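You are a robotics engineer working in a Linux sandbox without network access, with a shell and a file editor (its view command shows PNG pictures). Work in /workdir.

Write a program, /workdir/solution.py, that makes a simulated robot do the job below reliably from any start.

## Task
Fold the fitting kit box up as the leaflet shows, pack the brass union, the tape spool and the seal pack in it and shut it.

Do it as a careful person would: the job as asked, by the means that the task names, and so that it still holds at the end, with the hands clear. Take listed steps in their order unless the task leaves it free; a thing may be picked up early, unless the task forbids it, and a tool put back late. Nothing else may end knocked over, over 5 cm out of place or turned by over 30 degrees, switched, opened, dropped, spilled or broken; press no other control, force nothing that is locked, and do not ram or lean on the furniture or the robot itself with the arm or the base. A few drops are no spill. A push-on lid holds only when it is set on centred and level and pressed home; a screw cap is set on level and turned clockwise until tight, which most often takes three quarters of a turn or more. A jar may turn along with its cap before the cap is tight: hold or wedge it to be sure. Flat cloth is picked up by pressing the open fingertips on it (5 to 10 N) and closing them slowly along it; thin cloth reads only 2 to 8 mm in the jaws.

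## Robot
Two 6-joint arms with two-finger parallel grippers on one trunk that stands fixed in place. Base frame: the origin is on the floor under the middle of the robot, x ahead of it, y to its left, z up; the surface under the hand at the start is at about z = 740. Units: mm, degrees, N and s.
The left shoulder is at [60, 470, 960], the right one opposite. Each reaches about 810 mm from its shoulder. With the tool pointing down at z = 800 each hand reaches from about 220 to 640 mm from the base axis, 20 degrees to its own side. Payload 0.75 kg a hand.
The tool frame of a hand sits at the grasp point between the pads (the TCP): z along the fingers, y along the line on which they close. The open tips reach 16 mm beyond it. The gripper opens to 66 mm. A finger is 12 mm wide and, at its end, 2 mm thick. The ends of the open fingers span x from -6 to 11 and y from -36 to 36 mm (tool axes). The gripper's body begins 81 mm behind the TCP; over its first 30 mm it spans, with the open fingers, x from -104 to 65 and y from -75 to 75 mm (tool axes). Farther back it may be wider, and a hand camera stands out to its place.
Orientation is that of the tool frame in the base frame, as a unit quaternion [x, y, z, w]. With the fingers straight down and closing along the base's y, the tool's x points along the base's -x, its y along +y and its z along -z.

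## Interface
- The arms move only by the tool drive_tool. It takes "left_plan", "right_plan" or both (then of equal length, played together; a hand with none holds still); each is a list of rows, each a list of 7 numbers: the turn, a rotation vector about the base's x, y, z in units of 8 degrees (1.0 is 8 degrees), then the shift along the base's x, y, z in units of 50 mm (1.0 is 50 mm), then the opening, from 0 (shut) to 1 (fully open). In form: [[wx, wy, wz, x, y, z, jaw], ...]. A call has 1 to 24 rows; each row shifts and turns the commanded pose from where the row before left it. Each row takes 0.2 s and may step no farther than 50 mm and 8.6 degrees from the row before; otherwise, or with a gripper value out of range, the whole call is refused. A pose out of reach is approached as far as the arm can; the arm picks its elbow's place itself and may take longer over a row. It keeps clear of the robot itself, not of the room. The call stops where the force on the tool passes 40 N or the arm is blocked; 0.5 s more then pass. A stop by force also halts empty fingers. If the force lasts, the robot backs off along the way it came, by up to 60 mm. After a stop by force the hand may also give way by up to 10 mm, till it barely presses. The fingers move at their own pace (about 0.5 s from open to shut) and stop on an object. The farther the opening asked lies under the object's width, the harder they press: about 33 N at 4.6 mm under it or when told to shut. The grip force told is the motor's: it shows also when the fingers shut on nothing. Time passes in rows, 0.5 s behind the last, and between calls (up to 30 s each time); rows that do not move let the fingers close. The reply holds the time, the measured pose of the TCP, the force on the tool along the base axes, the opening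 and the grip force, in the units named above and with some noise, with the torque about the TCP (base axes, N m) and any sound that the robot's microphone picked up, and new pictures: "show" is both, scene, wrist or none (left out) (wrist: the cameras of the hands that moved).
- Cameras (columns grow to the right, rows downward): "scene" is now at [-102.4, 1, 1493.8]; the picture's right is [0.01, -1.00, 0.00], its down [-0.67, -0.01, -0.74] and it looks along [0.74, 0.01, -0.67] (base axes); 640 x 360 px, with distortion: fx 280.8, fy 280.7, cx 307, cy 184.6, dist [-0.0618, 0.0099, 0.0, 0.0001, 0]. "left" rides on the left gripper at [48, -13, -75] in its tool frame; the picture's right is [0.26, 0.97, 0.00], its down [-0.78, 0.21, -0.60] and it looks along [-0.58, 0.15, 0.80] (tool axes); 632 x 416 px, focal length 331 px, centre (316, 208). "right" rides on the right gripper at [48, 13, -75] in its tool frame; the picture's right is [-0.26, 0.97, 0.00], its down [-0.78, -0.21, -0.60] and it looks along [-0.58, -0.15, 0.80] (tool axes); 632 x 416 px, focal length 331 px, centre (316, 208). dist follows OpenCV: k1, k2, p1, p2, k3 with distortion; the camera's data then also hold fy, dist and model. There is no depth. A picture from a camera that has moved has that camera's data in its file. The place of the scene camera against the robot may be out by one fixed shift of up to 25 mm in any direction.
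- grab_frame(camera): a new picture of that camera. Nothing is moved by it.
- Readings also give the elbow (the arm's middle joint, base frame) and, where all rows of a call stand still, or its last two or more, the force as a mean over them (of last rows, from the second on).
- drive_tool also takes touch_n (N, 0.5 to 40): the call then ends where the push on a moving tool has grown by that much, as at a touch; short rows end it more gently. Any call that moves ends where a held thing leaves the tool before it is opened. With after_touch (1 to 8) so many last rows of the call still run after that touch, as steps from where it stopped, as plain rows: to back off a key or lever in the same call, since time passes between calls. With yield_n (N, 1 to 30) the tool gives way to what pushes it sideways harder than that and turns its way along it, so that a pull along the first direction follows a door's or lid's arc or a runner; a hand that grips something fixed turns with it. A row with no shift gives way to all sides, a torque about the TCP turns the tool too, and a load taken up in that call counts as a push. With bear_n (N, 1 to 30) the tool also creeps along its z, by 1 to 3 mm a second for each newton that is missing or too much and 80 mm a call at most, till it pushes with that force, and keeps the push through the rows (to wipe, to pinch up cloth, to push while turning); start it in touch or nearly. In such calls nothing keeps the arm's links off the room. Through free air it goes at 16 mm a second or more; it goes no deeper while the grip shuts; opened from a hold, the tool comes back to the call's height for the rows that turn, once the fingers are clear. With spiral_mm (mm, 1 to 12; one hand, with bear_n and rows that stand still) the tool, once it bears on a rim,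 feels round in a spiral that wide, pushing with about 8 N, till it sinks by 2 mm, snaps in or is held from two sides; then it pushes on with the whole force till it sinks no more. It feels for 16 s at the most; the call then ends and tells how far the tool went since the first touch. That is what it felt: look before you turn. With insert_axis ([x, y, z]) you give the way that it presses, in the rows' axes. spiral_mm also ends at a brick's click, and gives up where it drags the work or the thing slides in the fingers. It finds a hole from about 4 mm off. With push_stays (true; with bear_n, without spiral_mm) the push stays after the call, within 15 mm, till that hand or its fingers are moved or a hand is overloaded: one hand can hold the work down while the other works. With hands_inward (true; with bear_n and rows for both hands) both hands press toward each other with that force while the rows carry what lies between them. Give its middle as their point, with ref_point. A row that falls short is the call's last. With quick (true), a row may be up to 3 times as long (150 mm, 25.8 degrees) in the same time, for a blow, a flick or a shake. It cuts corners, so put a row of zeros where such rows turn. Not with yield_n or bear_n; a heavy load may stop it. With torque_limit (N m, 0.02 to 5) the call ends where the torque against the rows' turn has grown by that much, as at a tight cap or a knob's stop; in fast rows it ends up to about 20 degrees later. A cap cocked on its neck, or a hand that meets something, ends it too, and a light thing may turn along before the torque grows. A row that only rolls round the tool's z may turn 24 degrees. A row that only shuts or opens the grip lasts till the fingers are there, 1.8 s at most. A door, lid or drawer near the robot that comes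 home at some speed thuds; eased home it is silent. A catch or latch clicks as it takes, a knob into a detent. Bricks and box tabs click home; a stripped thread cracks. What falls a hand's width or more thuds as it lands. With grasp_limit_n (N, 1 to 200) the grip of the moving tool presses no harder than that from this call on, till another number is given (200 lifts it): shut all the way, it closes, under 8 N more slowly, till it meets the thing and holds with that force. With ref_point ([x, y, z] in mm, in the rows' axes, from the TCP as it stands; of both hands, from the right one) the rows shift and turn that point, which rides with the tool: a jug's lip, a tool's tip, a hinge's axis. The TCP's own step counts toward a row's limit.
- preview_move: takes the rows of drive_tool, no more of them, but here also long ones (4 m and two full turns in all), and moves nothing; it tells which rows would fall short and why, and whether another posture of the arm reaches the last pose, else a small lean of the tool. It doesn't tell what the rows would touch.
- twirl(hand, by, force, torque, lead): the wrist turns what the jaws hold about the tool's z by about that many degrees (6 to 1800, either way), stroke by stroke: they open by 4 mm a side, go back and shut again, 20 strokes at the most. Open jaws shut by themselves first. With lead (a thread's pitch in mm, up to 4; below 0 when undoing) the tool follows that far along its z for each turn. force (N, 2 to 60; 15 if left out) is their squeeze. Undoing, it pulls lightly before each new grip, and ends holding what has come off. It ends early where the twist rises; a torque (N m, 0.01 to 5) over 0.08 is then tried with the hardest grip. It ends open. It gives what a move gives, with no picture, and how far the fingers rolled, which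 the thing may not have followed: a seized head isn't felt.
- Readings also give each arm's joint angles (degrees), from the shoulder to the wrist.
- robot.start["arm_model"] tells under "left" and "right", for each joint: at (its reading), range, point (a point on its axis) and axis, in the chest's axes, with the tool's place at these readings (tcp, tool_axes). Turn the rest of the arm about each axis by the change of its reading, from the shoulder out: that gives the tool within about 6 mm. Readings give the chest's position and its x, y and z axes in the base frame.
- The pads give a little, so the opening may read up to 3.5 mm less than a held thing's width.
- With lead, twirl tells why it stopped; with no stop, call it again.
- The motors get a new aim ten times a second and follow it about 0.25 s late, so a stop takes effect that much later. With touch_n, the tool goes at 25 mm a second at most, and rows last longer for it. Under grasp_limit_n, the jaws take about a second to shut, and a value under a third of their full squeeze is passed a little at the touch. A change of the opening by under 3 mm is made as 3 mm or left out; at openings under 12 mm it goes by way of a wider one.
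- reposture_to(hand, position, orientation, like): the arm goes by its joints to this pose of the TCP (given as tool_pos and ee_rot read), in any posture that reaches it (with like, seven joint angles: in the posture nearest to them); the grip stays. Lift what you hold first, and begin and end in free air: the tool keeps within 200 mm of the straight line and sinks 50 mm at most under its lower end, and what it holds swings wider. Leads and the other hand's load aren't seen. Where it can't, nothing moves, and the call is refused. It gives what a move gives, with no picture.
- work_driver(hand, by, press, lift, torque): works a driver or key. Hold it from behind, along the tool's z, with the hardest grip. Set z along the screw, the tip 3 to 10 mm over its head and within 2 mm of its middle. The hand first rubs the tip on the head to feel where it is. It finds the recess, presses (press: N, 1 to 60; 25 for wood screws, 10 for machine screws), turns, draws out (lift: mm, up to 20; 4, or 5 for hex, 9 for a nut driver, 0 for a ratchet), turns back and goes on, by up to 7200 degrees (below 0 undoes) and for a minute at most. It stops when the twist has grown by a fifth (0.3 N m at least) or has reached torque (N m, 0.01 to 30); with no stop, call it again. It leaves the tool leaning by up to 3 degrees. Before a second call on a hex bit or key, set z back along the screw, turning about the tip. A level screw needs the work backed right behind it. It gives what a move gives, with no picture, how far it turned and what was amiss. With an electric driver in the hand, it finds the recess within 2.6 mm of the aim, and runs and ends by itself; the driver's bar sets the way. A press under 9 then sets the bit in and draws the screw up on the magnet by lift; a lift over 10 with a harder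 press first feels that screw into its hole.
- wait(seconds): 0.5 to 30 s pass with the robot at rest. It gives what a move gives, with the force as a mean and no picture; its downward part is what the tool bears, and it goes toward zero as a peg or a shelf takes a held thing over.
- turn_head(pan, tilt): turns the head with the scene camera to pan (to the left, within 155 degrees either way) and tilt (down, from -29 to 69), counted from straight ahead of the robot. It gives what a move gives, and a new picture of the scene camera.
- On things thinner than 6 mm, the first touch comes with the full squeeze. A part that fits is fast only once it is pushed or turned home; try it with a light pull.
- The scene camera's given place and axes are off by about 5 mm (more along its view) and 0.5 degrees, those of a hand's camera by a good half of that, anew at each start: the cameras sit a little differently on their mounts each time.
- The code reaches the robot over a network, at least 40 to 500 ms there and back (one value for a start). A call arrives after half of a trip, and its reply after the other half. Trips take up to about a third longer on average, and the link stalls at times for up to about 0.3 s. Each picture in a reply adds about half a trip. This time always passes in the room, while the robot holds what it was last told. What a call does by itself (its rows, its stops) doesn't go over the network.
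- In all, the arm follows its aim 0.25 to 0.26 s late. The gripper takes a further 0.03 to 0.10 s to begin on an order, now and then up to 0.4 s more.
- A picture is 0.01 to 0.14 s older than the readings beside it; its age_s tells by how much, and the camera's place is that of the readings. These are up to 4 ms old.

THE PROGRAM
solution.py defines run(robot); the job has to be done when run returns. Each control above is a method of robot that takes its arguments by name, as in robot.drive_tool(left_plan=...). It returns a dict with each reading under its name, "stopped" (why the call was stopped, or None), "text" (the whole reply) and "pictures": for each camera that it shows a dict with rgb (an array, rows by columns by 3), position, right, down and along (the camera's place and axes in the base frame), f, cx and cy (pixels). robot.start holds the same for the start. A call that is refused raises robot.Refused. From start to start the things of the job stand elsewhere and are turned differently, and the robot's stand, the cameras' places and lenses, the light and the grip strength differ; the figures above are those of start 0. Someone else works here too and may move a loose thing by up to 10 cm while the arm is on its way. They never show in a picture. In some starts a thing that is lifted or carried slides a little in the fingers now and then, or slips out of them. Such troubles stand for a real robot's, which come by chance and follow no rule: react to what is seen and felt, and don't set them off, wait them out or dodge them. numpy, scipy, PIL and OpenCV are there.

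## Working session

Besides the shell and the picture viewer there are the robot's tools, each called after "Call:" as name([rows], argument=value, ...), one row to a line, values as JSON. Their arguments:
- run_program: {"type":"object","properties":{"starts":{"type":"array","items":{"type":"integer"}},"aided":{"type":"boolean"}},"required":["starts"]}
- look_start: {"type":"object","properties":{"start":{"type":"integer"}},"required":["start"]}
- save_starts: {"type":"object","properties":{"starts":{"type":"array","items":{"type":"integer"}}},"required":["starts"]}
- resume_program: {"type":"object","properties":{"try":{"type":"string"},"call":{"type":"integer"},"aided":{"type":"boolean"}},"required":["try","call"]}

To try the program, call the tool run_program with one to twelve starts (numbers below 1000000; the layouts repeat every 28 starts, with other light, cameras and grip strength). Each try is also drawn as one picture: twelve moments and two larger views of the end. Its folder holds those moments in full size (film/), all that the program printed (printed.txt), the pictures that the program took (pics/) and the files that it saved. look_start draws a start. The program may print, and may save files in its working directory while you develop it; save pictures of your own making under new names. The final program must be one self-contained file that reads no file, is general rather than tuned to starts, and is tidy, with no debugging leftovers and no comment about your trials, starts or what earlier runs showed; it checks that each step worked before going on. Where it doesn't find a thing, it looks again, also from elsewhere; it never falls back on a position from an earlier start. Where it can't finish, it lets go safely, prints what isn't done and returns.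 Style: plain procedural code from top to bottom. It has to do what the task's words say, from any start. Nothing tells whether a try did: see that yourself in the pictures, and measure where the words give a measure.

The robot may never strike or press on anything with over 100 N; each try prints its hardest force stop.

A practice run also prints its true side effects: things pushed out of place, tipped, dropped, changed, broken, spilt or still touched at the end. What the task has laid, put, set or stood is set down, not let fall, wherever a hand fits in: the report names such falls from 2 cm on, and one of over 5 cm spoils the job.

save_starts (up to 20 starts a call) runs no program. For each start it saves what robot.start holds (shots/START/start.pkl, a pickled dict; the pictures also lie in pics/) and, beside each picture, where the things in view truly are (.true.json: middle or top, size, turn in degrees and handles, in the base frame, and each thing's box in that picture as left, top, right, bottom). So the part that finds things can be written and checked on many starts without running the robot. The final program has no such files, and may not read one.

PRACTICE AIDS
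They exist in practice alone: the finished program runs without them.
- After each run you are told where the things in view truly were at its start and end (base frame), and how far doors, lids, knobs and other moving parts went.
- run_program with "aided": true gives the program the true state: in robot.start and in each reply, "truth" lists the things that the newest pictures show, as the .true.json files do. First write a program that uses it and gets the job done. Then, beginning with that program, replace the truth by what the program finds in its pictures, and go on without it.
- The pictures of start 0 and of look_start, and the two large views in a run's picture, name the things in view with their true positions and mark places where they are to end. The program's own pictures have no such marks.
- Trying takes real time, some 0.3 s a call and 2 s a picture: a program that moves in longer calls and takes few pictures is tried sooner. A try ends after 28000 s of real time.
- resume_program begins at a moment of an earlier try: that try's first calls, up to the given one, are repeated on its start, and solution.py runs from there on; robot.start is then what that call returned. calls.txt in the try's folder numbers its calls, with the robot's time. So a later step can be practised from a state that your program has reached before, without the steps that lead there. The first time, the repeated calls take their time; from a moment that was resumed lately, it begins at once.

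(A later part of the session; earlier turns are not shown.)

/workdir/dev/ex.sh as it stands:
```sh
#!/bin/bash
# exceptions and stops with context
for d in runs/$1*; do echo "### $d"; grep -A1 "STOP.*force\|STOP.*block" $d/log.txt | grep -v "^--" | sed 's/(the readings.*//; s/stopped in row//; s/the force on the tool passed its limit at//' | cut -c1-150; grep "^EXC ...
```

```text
truly, at the start (base frame, mm): fitting kit box middle [444.0, 56.0, 741.0], turned 157.0 degrees; brass union middle [635.0, 219.0, 752.0], turned -76.0 degrees; fitting kit box inside top [443.0, 54.0, 743.0], turned 157.0 degrees; tape spool middle [350.0, 292.0, 749.0], turned 131.0 degrees; seal pack middle [510.0, -378.0, 751.0], turned 88.0 degrees; fitting kit box right lid wing middle [271.0, -101.0, 741.0], turned to 0.0 degrees (shut 90.0, open 0.0); fitting kit box right back ear middle [303.0, 0.0, 741.0], turned to 0.0 degrees (shut 90.0, open 0.0); fitting kit box lid middle [361.0, -136.0, 741.0], turned to 0.0 degrees (shut 90.0, open 0.0); fitting kit box back wall middle [401.0, -43.0, 741.0], turned to -0.0 degrees (shut 90.0, open 0.0); fitting kit box lid flap middle [322.0, -226.0, 741.0], turned to 0.0 degrees (shut 90.0, open 0.0); fitting kit box right side middle [345.0, 98.0, 741.0], turned to -0.0 degrees (shut 90.0, open 0.0); fitting kit box left lid wing middle [448.0, -178.0, 741.0], turned to 0.0 degrees (shut 90.0, open 0.0); fitting kit box left back ear middle [500.0, -85.0, 741.0], turned to 0.0 degrees (shut 90.0, open 0.0); fitting kit box right front ear middle [388.0, 197.0, 741.0], turned to -0.0 degrees (shut 90.0, open 0.0); fitting kit box left side middle [542.0, 13.0, 741.0], turned to -0.0 degrees (shut 90.0, open 0.0); fitting kit box front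 wall middle [486.0, 154.0, 741.0], turned to -0.0 degrees (shut 90.0, open 0.0)
truly, at the end (base frame, mm): fitting kit box middle [386.0, 16.0, 741.0], turned -178.0 degrees; brass union middle [356.0, 54.0, 755.0], turned -138.0 degrees; fitting kit box inside top [386.0, 15.0, 743.0], turned -178.0 degrees; tape spool middle [416.0, 50.0, 752.0], turned 53.0 degrees; seal pack middle [357.0, -23.0, 754.0], turned 92.0 degrees; fitting kit box wall top middle [383.0, 95.0, 793.0], turned to 83.3 degrees (shut 90.0, open 0.0); fitting kit box front wall middle [383.0, 98.0, 767.0], turned to 89.5 degrees (shut 90.0, open 0.0); fitting kit box inner wall middle [384.0, 91.0, 768.0], turned to 95.9 degrees (shut 90.0, open 0.0); fitting kit box back wall middle [389.0, -66.0, 767.0], turned to 87.7 degrees (shut 90.0, open 0.0); fitting kit box lid middle [386.0, 9.0, 789.0], turned to 94.8 degrees (shut 90.0, open 0.0); fitting kit box right side middle [304.0, 14.0, 767.0], turned to 89.7 degrees (shut 90.0, open 0.0); fitting kit box left side middle [468.0, 19.0, 767.0], turned to 89.7 degrees (shut 90.0, open 0.0); box leaflet middle [766.0, -86.0, 873.0], turned -101.0 degrees
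truly, parts that move: fitting kit box right lid wing turns from 90 (shut) to 0 (open) degrees: 0 at the start, -0.3 to 158.2 on the way, 93.8 at the end; fitting kit box right back ear turns from 90 (shut) to 0 (open) degrees: 0 at the start, -38.4 to 154.4 on the way, 89.7 at the end; fitting kit box lid turns from 90 (shut) to 0 (open) degrees: 0 at the start, -2.6 to 94.8 on the way, 94.8 at the end; fitting kit box back wall turns from 90 (shut) to 0 (open) degrees: -0 at the start, -2.7 to 90.5 on the way, 87.7 at the end; fitting kit box lid flap turns from 90 (shut) to 0 (open) degrees: 0 at the start, -12.7 to 130.5 on the way, 85 at the end; fitting kit box right side turns from 90 (shut) to 0 (open) degrees: -0 at the start, -0 to 149.3 on the way, 89.7 at the end; fitting kit box left lid wing turns from 90 (shut) to 0 (open) degrees: 0 at the start, 0 to 151.1 on the way, 88.8 at the end; fitting kit box left back ear turns from 90 (shut) to 0 (open) degrees: 0 at the start, -29.1 to 153.4 on the way, 89.7 at the end
The box is folded, packed and shut.

start 22: the program ran to its end; ended at 780 s after 336 calls; force stops 0; side effects: none; picture: runs/065_start22/film.png
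truly, at the start (base frame, mm): fitting kit box middle [421.0, 74.0, 741.0], turned 168.0 degrees; brass union middle [582.0, 278.0, 752.0], turned -5.0 degrees; fitting kit box inside top [421.0, 72.0, 743.0], turned 168.0 degrees; tape spool middle [474.0, 316.0, 749.0], turned -50.0 degrees; seal pack middle [325.0, -431.0, 751.0], turned -75.0 degrees; fitting kit box right front ear middle [339.0, 201.0, 741.0], turned to -0.0 degrees (shut 90.0, open 0.0); fitting kit box front wall middle [443.0, 179.0, 741.0], turned to -0.0 degrees (shut 90.0, open 0.0); fitting kit box wall top middle [449.0, 207.0, 741.0], turned to -0.0 degrees (shut 90.0, open 0.0); fitting kit box inner wall middle [455.0, 235.0, 741.0], turned to -0.0 degrees (shut 90.0, open 0.0); fitting kit box right side middle [316.0, 96.0, 741.0], turned to -0.0 degrees (shut 90.0, open 0.0); fitting kit box left front ear middle [548.0, 157.0, 741.0], turned to -0.0 degrees (shut 90.0, open 0.0); fitting kit box right lid wing middle [282.0, -114.0, 741.0], turned to 0.0 degrees (shut 90.0, open 0.0); fitting kit box right back ear middle [294.0, -8.0, 741.0], turned to 0.0 degrees (shut 90.0, open 0.0); fitting kit box left side middle [526.0, 52.0, 741.0], turned to -0.0 degrees (shut 90.0, open 0.0); fitting kit box lid middle [377.0, -131.0, 741.0], turned to 0.0 degrees (shut 90.0, open 0.0); fitting kit box back wall middle [399.0, -31.0, 741.0], turned to -0.0 degrees (shut 90.0, open 0.0)
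truly, at the end (base frame, mm): fitting kit box middle [387.0, 10.0, 741.0], turned -178.0 degrees; brass union middle [353.0, 40.0, 755.0], turned -73.0 degrees; fitting kit box inside top [387.0, 8.0, 743.0], turned -178.0 degrees; tape spool middle [416.0, 41.0, 752.0], turned -118.0 degrees; seal pack middle [356.0, -30.0, 754.0], turned 91.0 degrees; fitting kit box wall top middle [384.0, 88.0, 793.0], turned to 87.9 degrees (shut 90.0, open 0.0); fitting kit box front wall middle [383.0, 91.0, 767.0], turned to 89.4 degrees (shut 90.0, open 0.0); fitting kit box inner wall middle [384.0, 84.0, 768.0], turned to 91.3 degrees (shut 90.0, open 0.0); fitting kit box back wall middle [390.0, -73.0, 767.0], turned to 87.7 degrees (shut 90.0, open 0.0); fitting kit box lid middle [387.0, 3.0, 789.0], turned to 94.6 degrees (shut 90.0, open 0.0); fitting kit box right side middle [305.0, 6.0, 767.0], turned to 89.8 degrees (shut 90.0, open 0.0); fitting kit box left side middle [468.0, 13.0, 767.0], turned to 89.7 degrees (shut 90.0, open 0.0)
truly, parts that move: fitting kit box right front ear turns from 90 (shut) to 0 (open) degrees: -0 at the start, -51.8 to 153 on the way, 89.6 at the end; fitting kit box front wall turns from 90 (shut) to 0 (open) degrees: -0 at the start, -0.1 to 90.5 on the way, 89.4 at the end; fitting kit box wall top turns from 90 (shut) to 0 (open) degrees: -0 at the start, -0 to 93.6 on the way, 87.9 at the end; fitting kit box inner wall turns from 90 (shut) to 0 (open) degrees: -0 at the start, -0.1 to 109.8 on the way, 91.3 at the end; fitting kit box right side turns from 90 (shut) to 0 (open) degrees: -0 at the start, -0 to 152.8 on the way, 89.8 at the end; fitting kit box left front ear turns from 90 (shut) to 0 (open) degrees: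 -0 at the start, -72.9 to 151.3 on the way, 89.6 at the end; fitting kit box right lid wing turns from 90 (shut) to 0 (open) degrees: 0 at the start, 0 to 158.2 on the way, 92.9 at the end; fitting kit box right back ear turns from 90 (shut) to 0 (open) degrees: 0 at the start, -51.8 to 153.8 on the way, 89.5 at the end
The box is folded, packed and shut.

start 24: the program ran to its end; ended at 836 s after 343 calls; force stops 0; side effects: none; picture: runs/065_start24/film.png
truly, at the start (base frame, mm): fitting kit box middle [395.0, 72.0, 741.0], turned -175.0 degrees; brass union middle [505.0, 430.0, 752.0], turned 146.0 degrees; fitting kit box inside top [396.0, 70.0, 743.0], turned -175.0 degrees; tape spool middle [321.0, 335.0, 749.0], turned -91.0 degrees; seal pack middle [501.0, -303.0, 751.0], turned -62.0 degrees; fitting kit box inner wall middle [380.0, 236.0, 741.0], turned to 0.0 degrees (shut 90.0, open 0.0); fitting kit box wall top middle [383.0, 207.0, 741.0], turned to -0.0 degrees (shut 90.0, open 0.0); fitting kit box front wall middle [385.0, 179.0, 741.0], turned to -0.0 degrees (shut 90.0, open 0.0); fitting kit box left front ear middle [492.0, 189.0, 741.0], turned to -0.0 degrees (shut 90.0, open 0.0); fitting kit box right front ear middle [279.0, 169.0, 741.0], turned to -0.0 degrees (shut 90.0, open 0.0); fitting kit box right back ear middle [299.0, -45.0, 741.0], turned to 0.0 degrees (shut 90.0, open 0.0); fitting kit box right lid wing middle [319.0, -149.0, 741.0], turned to 0.0 degrees (shut 90.0, open 0.0); fitting kit box back wall middle [406.0, -35.0, 741.0], turned to -0.0 degrees (shut 90.0, open 0.0); fitting kit box right side middle [289.0, 62.0, 741.0], turned to -0.0 degrees (shut 90.0, open 0.0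); fitting kit box lid middle [415.0, -137.0, 741.0], turned to 0.0 degrees (shut 90.0, open 0.0); fitting kit box left side middle [502.0, 82.0, 741.0], turned to -0.0 degrees (shut 90.0, open 0.0)
truly, at the end (base frame, mm): fitting kit box middle [386.0, 12.0, 741.0], turned -177.0 degrees; brass union middle [356.0, 40.0, 755.0], turned 64.0 degrees; fitting kit box inside top [386.0, 11.0, 743.0], turned -177.0 degrees; tape spool middle [415.0, 47.0, 752.0], turned -167.0 degrees; seal pack middle [358.0, -27.0, 754.0], turned 92.0 degrees; fitting kit box wall top middle [382.0, 91.0, 793.0], turned to 88.7 degrees (shut 90.0, open 0.0); fitting kit box front wall middle [382.0, 94.0, 767.0], turned to 89.4 degrees (shut 90.0, open 0.0); fitting kit box inner wall middle [382.0, 87.0, 767.0], turned to 90.5 degrees (shut 90.0, open 0.0); fitting kit box back wall middle [390.0, -70.0, 767.0], turned to 87.6 degrees (shut 90.0, open 0.0); fitting kit box lid middle [386.0, 5.0, 791.0], turned to 93.5 degrees (shut 90.0, open 0.0); fitting kit box right side middle [304.0, 8.0, 767.0], turned to 89.7 degrees (shut 90.0, open 0.0); fitting kit box right lid wing middle [309.0, 4.0, 771.0], turned to 88.8 degrees (shut 90.0, open 0.0); fitting kit box left side middle [468.0, 17.0, 767.0], turned to 89.7 degrees (shut 90.0, open 0.0)
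truly, parts that move: fitting kit box inner wall turns from 90 (shut) to 0 (open) degrees: 0 at the start, 0 to 109.7 on the way, 90.5 at the end; fitting kit box wall top turns from 90 (shut) to 0 (open) degrees: -0 at the start, -0 to 96.3 on the way, 88.7 at the end; fitting kit box front wall turns from 90 (shut) to 0 (open) degrees: -0 at the start, -0.1 to 90.5 on the way, 89.4 at the end; fitting kit box left front ear turns from 90 (shut) to 0 (open) degrees: -0 at the start, -65.6 to 152.9 on the way, 89.6 at the end; fitting kit box right front ear turns from 90 (shut) to 0 (open) degrees: -0 at the start, -42.9 to 153.4 on the way, 89.6 at the end; fitting kit box right back ear turns from 90 (shut) to 0 (open) degrees: 0 at the start, -42.8 to 153.1 on the way, 89.7 at the end; fitting kit box right lid wing turns from 90 (shut) to 0 (open) degrees: 0 at the start, 0 to 165.9 on the way, 88.8 at the end; fitting kit box back wall turns from 90 (shut) to 0 (open) degrees: -0 at the start, -2.6 to 90.5 on the way, 87.6 at the end
The box is folded, packed and shut.

start 26: the program ran to its end; ended at 857 s after 351 calls; force stops 0; side effects: none; picture: runs/065_start26/film.png
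truly, at the start (base frame, mm): fitting kit box middle [436.0, 149.0, 741.0], turned -177.0 degrees; brass union middle [541.0, 429.0, 752.0], turned -99.0 degrees; fitting kit box inside top [436.0, 147.0, 743.0], turned -177.0 degrees; tape spool middle [402.0, 417.0, 749.0], turned 62.0 degrees; seal pack middle [376.0, -369.0, 751.0], turned 155.0 degrees; fitting kit box right lid wing middle [350.0, -68.0, 741.0], turned to 0.0 degrees (shut 90.0, open 0.0); fitting kit box right back ear middle [334.0, 37.0, 741.0], turned to 0.0 degrees (shut 90.0, open 0.0); fitting kit box right front ear middle [323.0, 251.0, 741.0], turned to -0.0 degrees (shut 90.0, open 0.0); fitting kit box inner wall middle [427.0, 313.0, 741.0], turned to -0.0 degrees (shut 90.0, open 0.0); fitting kit box wall top middle [429.0, 285.0, 741.0], turned to -0.0 degrees (shut 90.0, open 0.0); fitting kit box front wall middle [430.0, 256.0, 741.0], turned to -0.0 degrees (shut 90.0, open 0.0); fitting kit box lid middle [447.0, -60.0, 741.0], turned to 0.0 degrees (shut 90.0, open 0.0); fitting kit box back wall middle [441.0, 42.0, 741.0], turned to -0.0 degrees (shut 90.0, open 0.0); fitting kit box right side middle [329.0, 143.0, 741.0], turned to -0.0 degrees (shut 90.0, open 0.0); fitting kit box lid flap middle [452.0, -157.0, 741.0], turned to 0.0 degrees (shut 90.0, open 0.0); fitting kit box left front ear middle [537.0, 262.0, 741.0], turned to -0.0 degrees (shut 90.0, open 0.0)
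truly, at the end (base frame, mm): fitting kit box middle [391.0, 14.0, 741.0], turned -177.0 degrees; brass union middle [361.0, 42.0, 755.0], turned 178.0 degrees; fitting kit box inside top [391.0, 12.0, 743.0], turned -177.0 degrees; tape spool middle [421.0, 44.0, 752.0], turned -34.0 degrees; seal pack middle [363.0, -22.0, 754.0], turned -88.0 degrees; fitting kit box wall top middle [388.0, 93.0, 793.0], turned to 88.6 degrees (shut 90.0, open 0.0); fitting kit box front wall middle [387.0, 96.0, 767.0], turned to 89.4 degrees (shut 90.0, open 0.0); fitting kit box inner wall middle [388.0, 89.0, 768.0], turned to 90.6 degrees (shut 90.0, open 0.0); fitting kit box back wall middle [395.0, -68.0, 767.0], turned to 87.6 degrees (shut 90.0, open 0.0); fitting kit box lid middle [391.0, 7.0, 790.0], turned to 94.0 degrees (shut 90.0, open 0.0); fitting kit box right side middle [310.0, 10.0, 767.0], turned to 89.7 degrees (shut 90.0, open 0.0); fitting kit box left side middle [473.0, 18.0, 767.0], turned to 89.7 degrees (shut 90.0, open 0.0); box leaflet middle [730.0, 94.0, 873.0], turned -80.0 degrees
truly, parts that move: fitting kit box right lid wing turns from 90 (shut) to 0 (open) degrees: 0 at the start, 0 to 160.4 on the way, 95 at the end; fitting kit box right back ear turns from 90 (shut) to 0 (open) degrees: 0 at the start, -44.9 to 153.4 on the way, 89.5 at the end; fitting kit box right front ear turns from 90 (shut) to 0 (open) degrees: -0 at the start, -45 to 153.2 on the way, 89.6 at the end; fitting kit box inner wall turns from 90 (shut) to 0 (open) degrees: -0 at the start, -0 to 110.3 on the way, 90.6 at the end; fitting kit box wall top turns from 90 (shut) to 0 (open) degrees: -0 at the start, -0 to 96.8 on the way, 88.6 at the end; fitting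 kit box front wall turns from 90 (shut) to 0 (open) degrees: -0 at the start, -0.1 to 90.5 on the way, 89.4 at the end; fitting kit box lid turns from 90 (shut) to 0 (open) degrees: 0 at the start, -2.1 to 94.3 on the way, 94 at the end; fitting kit box back wall turns from 90 (shut) to 0 (open) degrees: -0 at the start, -2.7 to 90.5 on the way, 87.6 at the end
The box is folded, packed and shut.

start 27: the program ran to its end; ended at 767 s after 341 calls; force stops 0; side effects: none; picture: runs/065_start27/film.png
truly, at the start (base frame, mm): fitting kit box middle [436.0, 106.0, 741.0], turned -165.0 degrees; brass union middle [448.0, 377.0, 752.0], turned -83.0 degrees; fitting kit box inside top [437.0, 104.0, 743.0], turned -165.0 degrees; tape spool middle [586.0, 318.0, 749.0], turned 7.0 degrees; seal pack middle [526.0, -326.0, 751.0], turned 179.0 degrees; fitting kit box inner wall middle [394.0, 265.0, 741.0], turned to -0.0 degrees (shut 90.0, open 0.0); fitting kit box wall top middle [401.0, 238.0, 741.0], turned to -0.0 degrees (shut 90.0, open 0.0); fitting kit box front wall middle [409.0, 210.0, 741.0], turned to -0.0 degrees (shut 90.0, open 0.0); fitting kit box right back ear middle [361.0, -25.0, 741.0], turned to 0.0 degrees (shut 90.0, open 0.0); fitting kit box left front ear middle [512.0, 238.0, 741.0], turned to -0.0 degrees (shut 90.0, open 0.0); fitting kit box right lid wing middle [398.0, -124.0, 741.0], turned to 0.0 degrees (shut 90.0, open 0.0); fitting kit box right front ear middle [305.0, 182.0, 741.0], turned to -0.0 degrees (shut 90.0, open 0.0); fitting kit box right side middle [333.0, 79.0, 741.0], turned to -0.0 degrees (shut 90.0, open 0.0); fitting kit box back wall middle [464.0, 2.0, 741.0],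 turned to -0.0 degrees (shut 90.0, open 0.0); fitting kit box lid middle [490.0, -96.0, 741.0], turned to 0.0 degrees (shut 90.0, open 0.0); fitting kit box left side middle [540.0, 134.0, 741.0], turned to -0.0 degrees (shut 90.0, open 0.0)
truly, at the end (base frame, mm): fitting kit box middle [388.0, 13.0, 741.0], turned -179.0 degrees; brass union middle [358.0, 43.0, 755.0], turned -163.0 degrees; fitting kit box inside top [388.0, 11.0, 743.0], turned -179.0 degrees; tape spool middle [417.0, 45.0, 752.0], turned -64.0 degrees; seal pack middle [356.0, -25.0, 754.0], turned -90.0 degrees; fitting kit box wall top middle [386.0, 91.0, 793.0], turned to 90.0 degrees (shut 90.0, open 0.0); fitting kit box front wall middle [386.0, 95.0, 767.0], turned to 89.4 degrees (shut 90.0, open 0.0); fitting kit box inner wall middle [386.0, 87.0, 767.0], turned to 89.2 degrees (shut 90.0, open 0.0); fitting kit box back wall middle [389.0, -70.0, 767.0], turned to 87.7 degrees (shut 90.0, open 0.0); fitting kit box lid middle [388.0, 6.0, 790.0], turned to 94.5 degrees (shut 90.0, open 0.0); fitting kit box right side middle [306.0, 11.0, 767.0], turned to 89.8 degrees (shut 90.0, open 0.0); fitting kit box left side middle [469.0, 14.0, 767.0], turned to 89.7 degrees (shut 90.0, open 0.0)
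truly, parts that move: fitting kit box inner wall turns from 90 (shut) to 0 (open) degrees: -0 at the start, -0 to 109.5 on the way, 89.2 at the end; fitting kit box wall top turns from 90 (shut) to 0 (open) degrees: -0 at the start, -0 to 97.2 on the way, 90 at the end; fitting kit box front wall turns from 90 (shut) to 0 (open) degrees: -0 at the start, -0.1 to 90.5 on the way, 89.4 at the end; fitting kit box right back ear turns from 90 (shut) to 0 (open) degrees: 0 at the start, -56.7 to 153.5 on the way, 89.5 at the end; fitting kit box left front ear turns from 90 (shut) to 0 (open) degrees: -0 at the start, -32.9 to 153.5 on the way, 89.7 at the end; fitting kit box right lid wing turns from 90 (shut) to 0 (open) degrees: 0 at the start, 0 to 162.2 on the way, 93.9 at the end; fitting kit box right front ear turns from 90 (shut) to 0 (open) degrees: -0 at the start, -56.8 to 153.9 on the way, 89.6 at the end; fitting kit box right side turns from 90 (shut) to 0 (open) degrees: -0 at the start, -0 to 154.3 on the way, 89.8 at the end
The box is folded, packed and shut.

start 1: the program ran to its end; ended at 783 s after 333 calls; force stops 0; side effects: none; picture: runs/065_start1/film.png
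truly, at the start (base frame, mm): fitting kit box middle [390.0, 172.0, 741.0], turned -168.0 degrees; brass union middle [458.0, 434.0, 752.0], turned 34.0 degrees; fitting kit box inside top [391.0, 171.0, 743.0], turned -168.0 degrees; tape spool middle [288.0, 491.0, 749.0], turned 81.0 degrees; seal pack middle [378.0, -278.0, 751.0], turned 87.0 degrees; fitting kit box right back ear middle [309.0, 45.0, 741.0], turned to 0.0 degrees (shut 90.0, open 0.0); fitting kit box right lid wing middle [342.0, -56.0, 741.0], turned to 0.0 degrees (shut 90.0, open 0.0); fitting kit box right side middle [286.0, 149.0, 741.0], turned to -0.0 degrees (shut 90.0, open 0.0); fitting kit box back wall middle [414.0, 68.0, 741.0], turned to -0.0 degrees (shut 90.0, open 0.0); fitting kit box lid middle [436.0, -32.0, 741.0], turned to 0.0 degrees (shut 90.0, open 0.0); fitting kit box right front ear middle [263.0, 254.0, 741.0], turned to -0.0 degrees (shut 90.0, open 0.0); fitting kit box lid flap middle [457.0, -127.0, 741.0], turned to 0.0 degrees (shut 90.0, open 0.0); fitting kit box inner wall middle [355.0, 333.0, 741.0], turned to -0.0 degrees (shut 90.0, open 0.0); fitting kit box left back ear middle [518.0, 91.0, 741.0], turned to 0.0 degrees (shut 90.0, open 0.0); fitting kit box wall top middle [361.0, 305.0, 741.0], turned to -0.0 degrees (shut 90.0, open 0.0); fitting kit box left lid wing middle [531.0, -14.0, 741.0], turned to 0.0 degrees (shut 90.0, open 0.0)
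truly, at the end (base frame, mm): fitting kit box middle [382.0, 10.0, 741.0], turned -177.0 degrees; brass union middle [351.0, 41.0, 755.0], turned -47.0 degrees; fitting kit box inside top [382.0, 8.0, 743.0], turned -177.0 degrees; tape spool middle [410.0, 44.0, 752.0], turned -11.0 degrees; seal pack middle [352.0, -29.0, 754.0], turned 92.0 degrees; fitting kit box wall top middle [377.0, 88.0, 793.0], turned to 87.2 degrees (shut 90.0, open 0.0); fitting kit box front wall middle [377.0, 91.0, 767.0], turned to 89.4 degrees (shut 90.0, open 0.0); fitting kit box inner wall middle [377.0, 84.0, 768.0], turned to 92.0 degrees (shut 90.0, open 0.0); fitting kit box back wall middle [386.0, -73.0, 767.0], turned to 87.7 degrees (shut 90.0, open 0.0); fitting kit box lid middle [382.0, 3.0, 789.0], turned to 94.8 degrees (shut 90.0, open 0.0); fitting kit box right side middle [300.0, 5.0, 767.0], turned to 89.7 degrees (shut 90.0, open 0.0); fitting kit box left side middle [463.0, 14.0, 767.0], turned to 89.7 degrees (shut 90.0, open 0.0); box leaflet middle [740.0, 72.0, 873.0], turned -77.0 degrees
truly, parts that move: fitting kit box right back ear turns from 90 (shut) to 0 (open) degrees: 0 at the start, -55.4 to 153.3 on the way, 89.6 at the end; fitting kit box right lid wing turns from 90 (shut) to 0 (open) degrees: 0 at the start, 0 to 159.9 on the way, 91.7 at the end; fitting kit box right side turns from 90 (shut) to 0 (open) degrees: -0 at the start, -0 to 153.9 on the way, 89.7 at the end; fitting kit box back wall turns from 90 (shut) to 0 (open) degrees: -0 at the start, -2.8 to 90.5 on the way, 87.7 at the end; fitting kit box lid turns from 90 (shut) to 0 (open) degrees: 0 at the start, -2.4 to 94.8 on the way, 94.8 at the end; fitting kit box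 right front ear turns from 90 (shut) to 0 (open) degrees: -0 at the start, -55.4 to 154.1 on the way, 89.6 at the end; fitting kit box lid flap turns from 90 (shut) to 0 (open) degrees: 0 at the start, -11.6 to 127.2 on the way, 85 at the end; fitting kit box inner wall turns from 90 (shut) to 0 (open) degrees: -0 at the start, -0 to 110.9 on the way, 92 at the end
The box is folded, packed and shut.

start 2: the program ran to its end; ended at 811 s after 349 calls; force stops 0; side effects: none; picture: runs/065_start2/film.png
truly, at the start (base frame, mm): fitting kit box middle [462.0, 145.0, 741.0], turned 177.0 degrees; brass union middle [397.0, 356.0, 752.0], turned 130.0 degrees; fitting kit box inside top [462.0, 143.0, 743.0], turned 177.0 degrees; tape spool middle [334.0, 432.0, 749.0], turned -8.0 degrees; seal pack middle [406.0, -334.0, 751.0], turned 31.0 degrees; fitting kit box right lid wing middle [356.0, -63.0, 741.0], turned to 0.0 degrees (shut 90.0, open 0.0); fitting kit box right back ear middle [350.0, 43.0, 741.0], turned to 0.0 degrees (shut 90.0, open 0.0); fitting kit box right front ear middle [360.0, 257.0, 741.0], turned to -0.0 degrees (shut 90.0, open 0.0); fitting kit box lid middle [453.0, -64.0, 741.0], turned to 0.0 degrees (shut 90.0, open 0.0); fitting kit box inner wall middle [470.0, 309.0, 741.0], turned to -0.0 degrees (shut 90.0, open 0.0); fitting kit box back wall middle [457.0, 38.0, 741.0], turned to -0.0 degrees (shut 90.0, open 0.0); fitting kit box wall top middle [469.0, 281.0, 741.0], turned to -0.0 degrees (shut 90.0, open 0.0); fitting kit box right side middle [355.0, 150.0, 741.0], turned to -0.0 degrees (shut 90.0, open 0.0); fitting kit box front wall middle [467.0, 252.0, 741.0], turned to -0.0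 degrees (shut 90.0, open 0.0); fitting kit box lid flap middle [448.0, -162.0, 741.0], turned to 0.0 degrees (shut 90.0, open 0.0); fitting kit box left lid wing middle [549.0, -72.0, 741.0], turned to 0.0 degrees (shut 90.0, open 0.0)
truly, at the end (base frame, mm): fitting kit box middle [394.0, 9.0, 741.0], turned -178.0 degrees; brass union middle [362.0, 39.0, 755.0], turned 50.0 degrees; fitting kit box inside top [394.0, 7.0, 743.0], turned -178.0 degrees; tape spool middle [423.0, 36.0, 752.0], turned -87.0 degrees; seal pack middle [367.0, -25.0, 754.0], turned 92.0 degrees; fitting kit box wall top middle [391.0, 87.0, 793.0], turned to 89.1 degrees (shut 90.0, open 0.0); fitting kit box front wall middle [391.0, 90.0, 767.0], turned to 89.4 degrees (shut 90.0, open 0.0); fitting kit box inner wall middle [391.0, 83.0, 767.0], turned to 90.1 degrees (shut 90.0, open 0.0); fitting kit box back wall middle [397.0, -74.0, 767.0], turned to 87.7 degrees (shut 90.0, open 0.0); fitting kit box lid middle [394.0, 2.0, 789.0], turned to 94.7 degrees (shut 90.0, open 0.0); fitting kit box right side middle [312.0, 5.0, 767.0], turned to 89.7 degrees (shut 90.0, open 0.0); fitting kit box right lid wing middle [319.0, 1.0, 770.0], turned to 94.0 degrees (shut 90.0, open 0.0); fitting kit box left side middle [476.0, 12.0, 767.0], turned to 89.7 degrees (shut 90.0, open 0.0)
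truly, parts that move: fitting kit box right lid wing turns from 90 (shut) to 0 (open) degrees: 0 at the start, 0 to 158.6 on the way, 94 at the end; fitting kit box right back ear turns from 90 (shut) to 0 (open) degrees: 0 at the start, -27.9 to 153.8 on the way, 89.5 at the end; fitting kit box right front ear turns from 90 (shut) to 0 (open) degrees: -0 at the start, -27.9 to 153.8 on the way, 89.6 at the end; fitting kit box lid turns from 90 (shut) to 0 (open) degrees: 0 at the start, -6.2 to 94.7 on the way, 94.7 at the end; fitting kit box inner wall turns from 90 (shut) to 0 (open) degrees: -0 at the start, -1.6 to 107.4 on the way, 90.1 at the end; fitting kit box back wall turns from 90 (shut) to 0 (open) degrees: -0 at the start, -2.6 to 90.5 on the way, 87.7 at the end; fitting kit box wall top turns from 90 (shut) to 0 (open) degrees: -0 at the start, -0 to 96.5 on the way, 89.1 at the end; fitting kit box right side turns from 90 (shut) to 0 (open) degrees: -0 at the start, -0 to 146.9 on the way, 89.7 at the end
The box is folded, packed and shut.

start 13: the program ran to its end; ended at 847 s after 338 calls; force stops 0; side effects: none; picture: runs/065_start13/film.png
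truly, at the start (base frame, mm): fitting kit box middle [434.0, 18.0, 741.0], turned -168.0 degrees; brass union middle [547.0, 306.0, 752.0], turned -64.0 degrees; fitting kit box inside top [435.0, 16.0, 743.0], turned -168.0 degrees; tape spool middle [466.0, 386.0, 749.0], turned 74.0 degrees; seal pack middle [347.0, -353.0, 751.0], turned 55.0 degrees; fitting kit box right back ear middle [351.0, -109.0, 741.0], turned to 0.0 degrees (shut 90.0, open 0.0); fitting kit box right front ear middle [308.0, 101.0, 741.0], turned to -0.0 degrees (shut 90.0, open 0.0); fitting kit box right lid wing middle [383.0, -210.0, 741.0], turned to 0.0 degrees (shut 90.0, open 0.0); fitting kit box inner wall middle [401.0, 179.0, 741.0], turned to -0.0 degrees (shut 90.0, open 0.0); fitting kit box wall top middle [407.0, 151.0, 741.0], turned to -0.0 degrees (shut 90.0, open 0.0); fitting kit box right side middle [329.0, -4.0, 741.0], turned to -0.0 degrees (shut 90.0, open 0.0); fitting kit box front wall middle [412.0, 123.0, 741.0], turned to -0.0 degrees (shut 90.0, open 0.0); fitting kit box back wall middle [456.0, -87.0, 741.0], turned to -0.0 degrees (shut 90.0, open 0.0); fitting kit box lid middle [477.0, -187.0, 741.0], turned to 0.0 degrees (shut 90.0, open 0.0); fitting kit box left front ear middle [517.0, 145.0, 741.0], turned to -0.0 degrees (shut 90.0, open 0.0); fitting kit box lid flap middle [497.0, -283.0, 741.0], turned to 0.0 degrees (shut 90.0, open 0.0)
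truly, at the end (base frame, mm): fitting kit box middle [389.0, 13.0, 741.0], turned 179.0 degrees; brass union middle [359.0, 46.0, 755.0], turned -137.0 degrees; fitting kit box inside top [389.0, 12.0, 743.0], turned 179.0 degrees; tape spool middle [419.0, 43.0, 752.0], turned -4.0 degrees; seal pack middle [358.0, -24.0, 754.0], turned 90.0 degrees; fitting kit box wall top middle [389.0, 92.0, 793.0], turned to 89.1 degrees (shut 90.0, open 0.0); fitting kit box front wall middle [389.0, 95.0, 767.0], turned to 89.4 degrees (shut 90.0, open 0.0); fitting kit box inner wall middle [389.0, 88.0, 767.0], turned to 90.1 degrees (shut 90.0, open 0.0); fitting kit box back wall middle [388.0, -69.0, 767.0], turned to 87.6 degrees (shut 90.0, open 0.0); fitting kit box lid middle [388.0, 6.0, 791.0], turned to 93.4 degrees (shut 90.0, open 0.0); fitting kit box right side middle [307.0, 14.0, 767.0], turned to 89.6 degrees (shut 90.0, open 0.0); fitting kit box right lid wing middle [313.0, 10.0, 772.0], turned to 93.3 degrees (shut 90.0, open 0.0); fitting kit box left side middle [470.0, 12.0, 767.0], turned to 89.6 degrees (shut 90.0, open 0.0); box leaflet middle [742.0, -37.0, 873.0], turned -81.0 degrees
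truly, parts that move: fitting kit box right back ear turns from 90 (shut) to 0 (open) degrees: 0 at the start, -53.3 to 153.7 on the way, 89.4 at the end; fitting kit box right front ear turns from 90 (shut) to 0 (open) degrees: -0 at the start, -53.3 to 153.7 on the way, 89.6 at the end; fitting kit box right lid wing turns from 90 (shut) to 0 (open) degrees: 0 at the start, 0 to 157.4 on the way, 93.3 at the end; fitting kit box inner wall turns from 90 (shut) to 0 (open) degrees: -0 at the start, -1.6 to 110.3 on the way, 90.1 at the end; fitting kit box wall top turns from 90 (shut) to 0 (open) degrees: -0 at the start, -0 to 94.9 on the way, 89.1 at the end; fitting kit box right side turns from 90 (shut) to 0 (open) degrees: -0 at the start, -0 to 153.3 on the way, 89.6 at the end; fitting kit box front wall turns from 90 (shut) to 0 (open) degrees: -0 at the start, -0.1 to 90.5 on the way, 89.4 at the end; fitting kit box back wall turns from 90 (shut) to 0 (open) degrees: -0 at the start, -2.7 to 90.5 on the way, 87.6 at the end
The box is folded, packed and shut.

start 19: the program ran to its end; ended at 799 s after 338 calls; force stops 0; side effects: none; picture: runs/065_start19/film.png
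truly, at the start (base frame, mm): fitting kit box middle [449.0, 83.0, 741.0], turned 140.0 degrees; brass union middle [592.0, 338.0, 752.0], turned 87.0 degrees; fitting kit box inside top [447.0, 82.0, 743.0], turned 140.0 degrees; tape spool middle [417.0, 389.0, 749.0], turned 86.0 degrees; seal pack middle [442.0, -318.0, 751.0], turned -7.0 degrees; fitting kit box right front ear middle [435.0, 234.0, 741.0], turned to -0.0 degrees (shut 90.0, open 0.0); fitting kit box inner wall middle [554.0, 209.0, 741.0], turned to -0.0 degrees (shut 90.0, open 0.0); fitting kit box wall top middle [536.0, 188.0, 741.0], turned to -0.0 degrees (shut 90.0, open 0.0); fitting kit box front wall middle [517.0, 165.0, 741.0], turned to -0.0 degrees (shut 90.0, open 0.0); fitting kit box right side middle [366.0, 151.0, 741.0], turned to 0.0 degrees (shut 90.0, open 0.0); fitting kit box right lid wing middle [238.0, -19.0, 741.0], turned to 0.0 degrees (shut 90.0, open 0.0); fitting kit box lid middle [315.0, -78.0, 741.0], turned to -0.0 degrees (shut 90.0, open 0.0); fitting kit box back wall middle [380.0, 0.0, 741.0], turned to -0.0 degrees (shut 90.0, open 0.0); fitting kit box right back ear middle [298.0, 69.0, 741.0], turned to 0.0 degrees (shut 90.0, open 0.0); fitting kit box left front ear middle [600.0, 97.0, 741.0], turned to -0.0 degrees (shut 90.0, open 0.0); fitting kit box lid flap middle [252.0, -153.0, 741.0], turned to -0.0 degrees (shut 90.0, open 0.0)
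truly, at the end (base frame, mm): fitting kit box middle [385.0, 11.0, 741.0], turned -177.0 degrees; brass union middle [353.0, 41.0, 755.0], turned 16.0 degrees; fitting kit box inside top [385.0, 9.0, 743.0], turned -177.0 degrees; tape spool middle [413.0, 46.0, 752.0], turned 13.0 degrees; seal pack middle [357.0, -23.0, 754.0], turned 92.0 degrees; fitting kit box wall top middle [381.0, 89.0, 793.0], turned to 88.8 degrees (shut 90.0, open 0.0); fitting kit box front wall middle [381.0, 92.0, 767.0], turned to 89.4 degrees (shut 90.0, open 0.0); fitting kit box inner wall middle [381.0, 85.0, 767.0], turned to 90.4 degrees (shut 90.0, open 0.0); fitting kit box back wall middle [389.0, -72.0, 767.0], turned to 87.7 degrees (shut 90.0, open 0.0); fitting kit box lid middle [385.0, 4.0, 789.0], turned to 94.6 degrees (shut 90.0, open 0.0); fitting kit box left side middle [467.0, 15.0, 767.0], turned to 89.7 degrees (shut 90.0, open 0.0); fitting kit box right side middle [304.0, 7.0, 767.0], turned to 89.7 degrees (shut 90.0, open 0.0)
truly, parts that move: fitting kit box right front ear turns from 90 (shut) to 0 (open) degrees: -0 at the start, -43.4 to 152.8 on the way, 89.8 at the end; fitting kit box inner wall turns from 90 (shut) to 0 (open) degrees: -0 at the start, -0 to 109.3 on the way, 90.4 at the end; fitting kit box wall top turns from 90 (shut) to 0 (open) degrees: -0 at the start, -0 to 96.1 on the way, 88.8 at the end; fitting kit box front wall turns from 90 (shut) to 0 (open) degrees: -0 at the start, -0.1 to 90.5 on the way, 89.4 at the end; fitting kit box right side turns from 90 (shut) to 0 (open) degrees: 0 at the start, 0 to 150.6 on the way, 89.7 at the end; fitting kit box right lid wing turns from 90 (shut) to 0 (open) degrees: 0 at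 the start, 0 to 160.3 on the way, 95.1 at the end; fitting kit box lid turns from 90 (shut) to 0 (open) degrees: -0 at the start, -2.6 to 94.6 on the way, 94.6 at the end; fitting kit box back wall turns from 90 (shut) to 0 (open) degrees: -0 at the start, -2.7 to 90.5 on the way, 87.7 at the end
The box is folded, packed and shut.
```

```bash
cd /workdir && dev/ex.sh 065; cat runs/065_start17/printed.txt | tail -20; ls runs/065_start17; tail -40 runs/065_start17/log.txt | cut -c1-220
```

```text
### runs/065_start1
### runs/065_start12
### runs/065_start13
### runs/065_start17
EXC drag_blank RuntimeError('the right hand cannot reach its work')
EXC fold_side RuntimeError('the right hand cannot reach its work')
EXC drag_blank RuntimeError('the right hand cannot reach its work')
EXC fold_side RuntimeError('the right hand cannot reach its work')
EXC drag_blank RuntimeError('the right hand cannot reach its work')
EXC fold_side RuntimeError('the right hand cannot reach its work')
EXC drag_blank RuntimeError('the right hand cannot reach its work')
EXC fold_side RuntimeError('the right hand cannot reach its work')
### runs/065_start19
### runs/065_start2
### runs/065_start20
### runs/065_start21
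### runs/065_start22
### runs/065_start24
### runs/065_start26
EXC pack RuntimeError('the tape spool has moved')
### runs/065_start27
Stopped, because the right hand cannot reach its work.  Not done: folding the sides up; folding the ears in; folding and locking the front wall; folding the back wall, the wings and the flap; packing the parts; shutting the lid.
calls.txt
film
film.png
log.txt
pics
printed.txt
shots.pkl
snaps.pkl
solution.py
#60 119s let_go:894 r[-268 -332 260] e[0 0 -0] g66 box[6 3 0]
#61 120s let_go:900 l[38 621 261] e[-1 0 -0] g66 r[-268 -332 260] e[0 0 -0] g66 box[6 3 0]
#62 121s park:355 l[37 621 258] e[-1 0 -2] g66 r[-264 -333 258] e[-1 -1 -2] g66 box[6 3 0]
#63 fit scene 0.89 at 451 -104 18 err [-4.7 -4.8 -0.4]
== fold_side(('side', 1), array([451.2, 5. , 184. ])) call 63
== drag_blank(array([451.2, 5. , 184. ]),) call 63
EXC drag_blank RuntimeError('the right hand cannot reach its work')
EXC fold_side RuntimeError('the right hand cannot reach its work')
#64 123s let_go:887 l[37 621 257] e[0 0 -0] g66 r[-264 -333 258] e[1 0 0] g66 box[6 3 0]
#65 124s let_go:894 l[37 621 258] e[0 0 -0] g66 box[6 3 0]
#66 126s let_go:894 r[-264 -333 258] e[1 0 0] g66 box[6 3 0]
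#67 127s let_go:900 l[37 621 258] e[0 0 -0] g66 r[-264 -333 258] e[1 0 0] g66 box[6 3 0]
#68 128s park:355 l[38 622 261] e[0 1 1] g66 r[-265 -333 261] e[-1 0 1] g66 box[6 3 0]
#69 fit scene 0.89 at 451 -104 18 err [-4.7 -4.8 -0.4]
== fold_side(('side', 1), array([451.2, 5. , 184. ])) call 69
== drag_blank(array([451.2, 5. , 184. ]),) call 69
EXC drag_blank RuntimeError('the right hand cannot reach its work')
EXC fold_side RuntimeError('the right hand cannot reach its work')
#70 130s let_go:887 l[38 622 262] e[0 0 0] g66 r[-265 -333 261] e[0 0 0] g66 box[6 3 0]
#71 131s let_go:894 l[38 622 262] e[0 0 0] g66 box[6 3 0]
#72 132s let_go:894 r[-265 -333 261] e[0 0 0] g66 box[6 3 0]
#73 134s let_go:900 l[38 622 262] e[0 0 0] g66 r[-265 -333 261] e[0 0 0] g66 box[6 3 0]
#74 135s park:355 l[38 622 259] e[-1 1 -1] g66 r[-263 -332 259] e[1 0 -1] g66 box[6 3 0]
#75 fit scene 0.89 at 451 -104 18 err [-4.7 -4.8 -0.4]
== fold_side(('side', 1), array([451.2, 5. , 184. ])) call 75
== drag_blank(array([451.2, 5. , 184. ]),) call 75
EXC drag_blank RuntimeError('the right hand cannot reach its work')
EXC fold_side RuntimeError('the right hand cannot reach its work')
#76 137s let_go:887 l[38 621 259] e[0 0 0] g66 r[-263 -332 258] e[0 0 -0] g66 box[6 3 0]
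#77 138s let_go:894 l[38 621 259] e[0 0 0] g66 box[6 3 0]
#78 140s let_go:894 r[-263 -332 259] e[0 0 -0] g66 box[6 3 0]
#79 141s let_go:900 l[38 621 259] e[0 0 0] g66 r[-263 -332 259] e[0 0 -0] g66 box[6 3 0]
#80 142s park:355 l[38 621 261] e[-1 0 1] g66 r[-265 -332 261] e[0 0 1] g66 box[6 3 0]
#81 fit scene 0.89 at 451 -104 18 err [-4.7 -4.8 -0.4]
#82 144s let_go:887 l[39 621 263] e[1 0 1] g66 r[-264 -332 262] e[0 0 0] g66 box[6 3 0]
#83 145s let_go:894 l[39 621 262] e[1 0 1] g66 box[6 3 0]
#84 146s let_go:894 r[-264 -332 261] e[0 0 0] g66 box[6 3 0]
#85 148s let_go:900 l[39 621 262] e[1 0 1] g66 r[-264 -332 261] e[0 0 0] g66 box[6 3 0]
#86 149s park:355 l[39 622 259] e[1 1 -1] g66 r[-263 -332 258] e[1 0 -2] g66 box[6 3 0]
END 86 calls {} joint errors [-0.2 -0.1 0.2 2.8 -0.6 -0.7 0.2 0.1 0.2 -1.2 1.8 -2.1]
```

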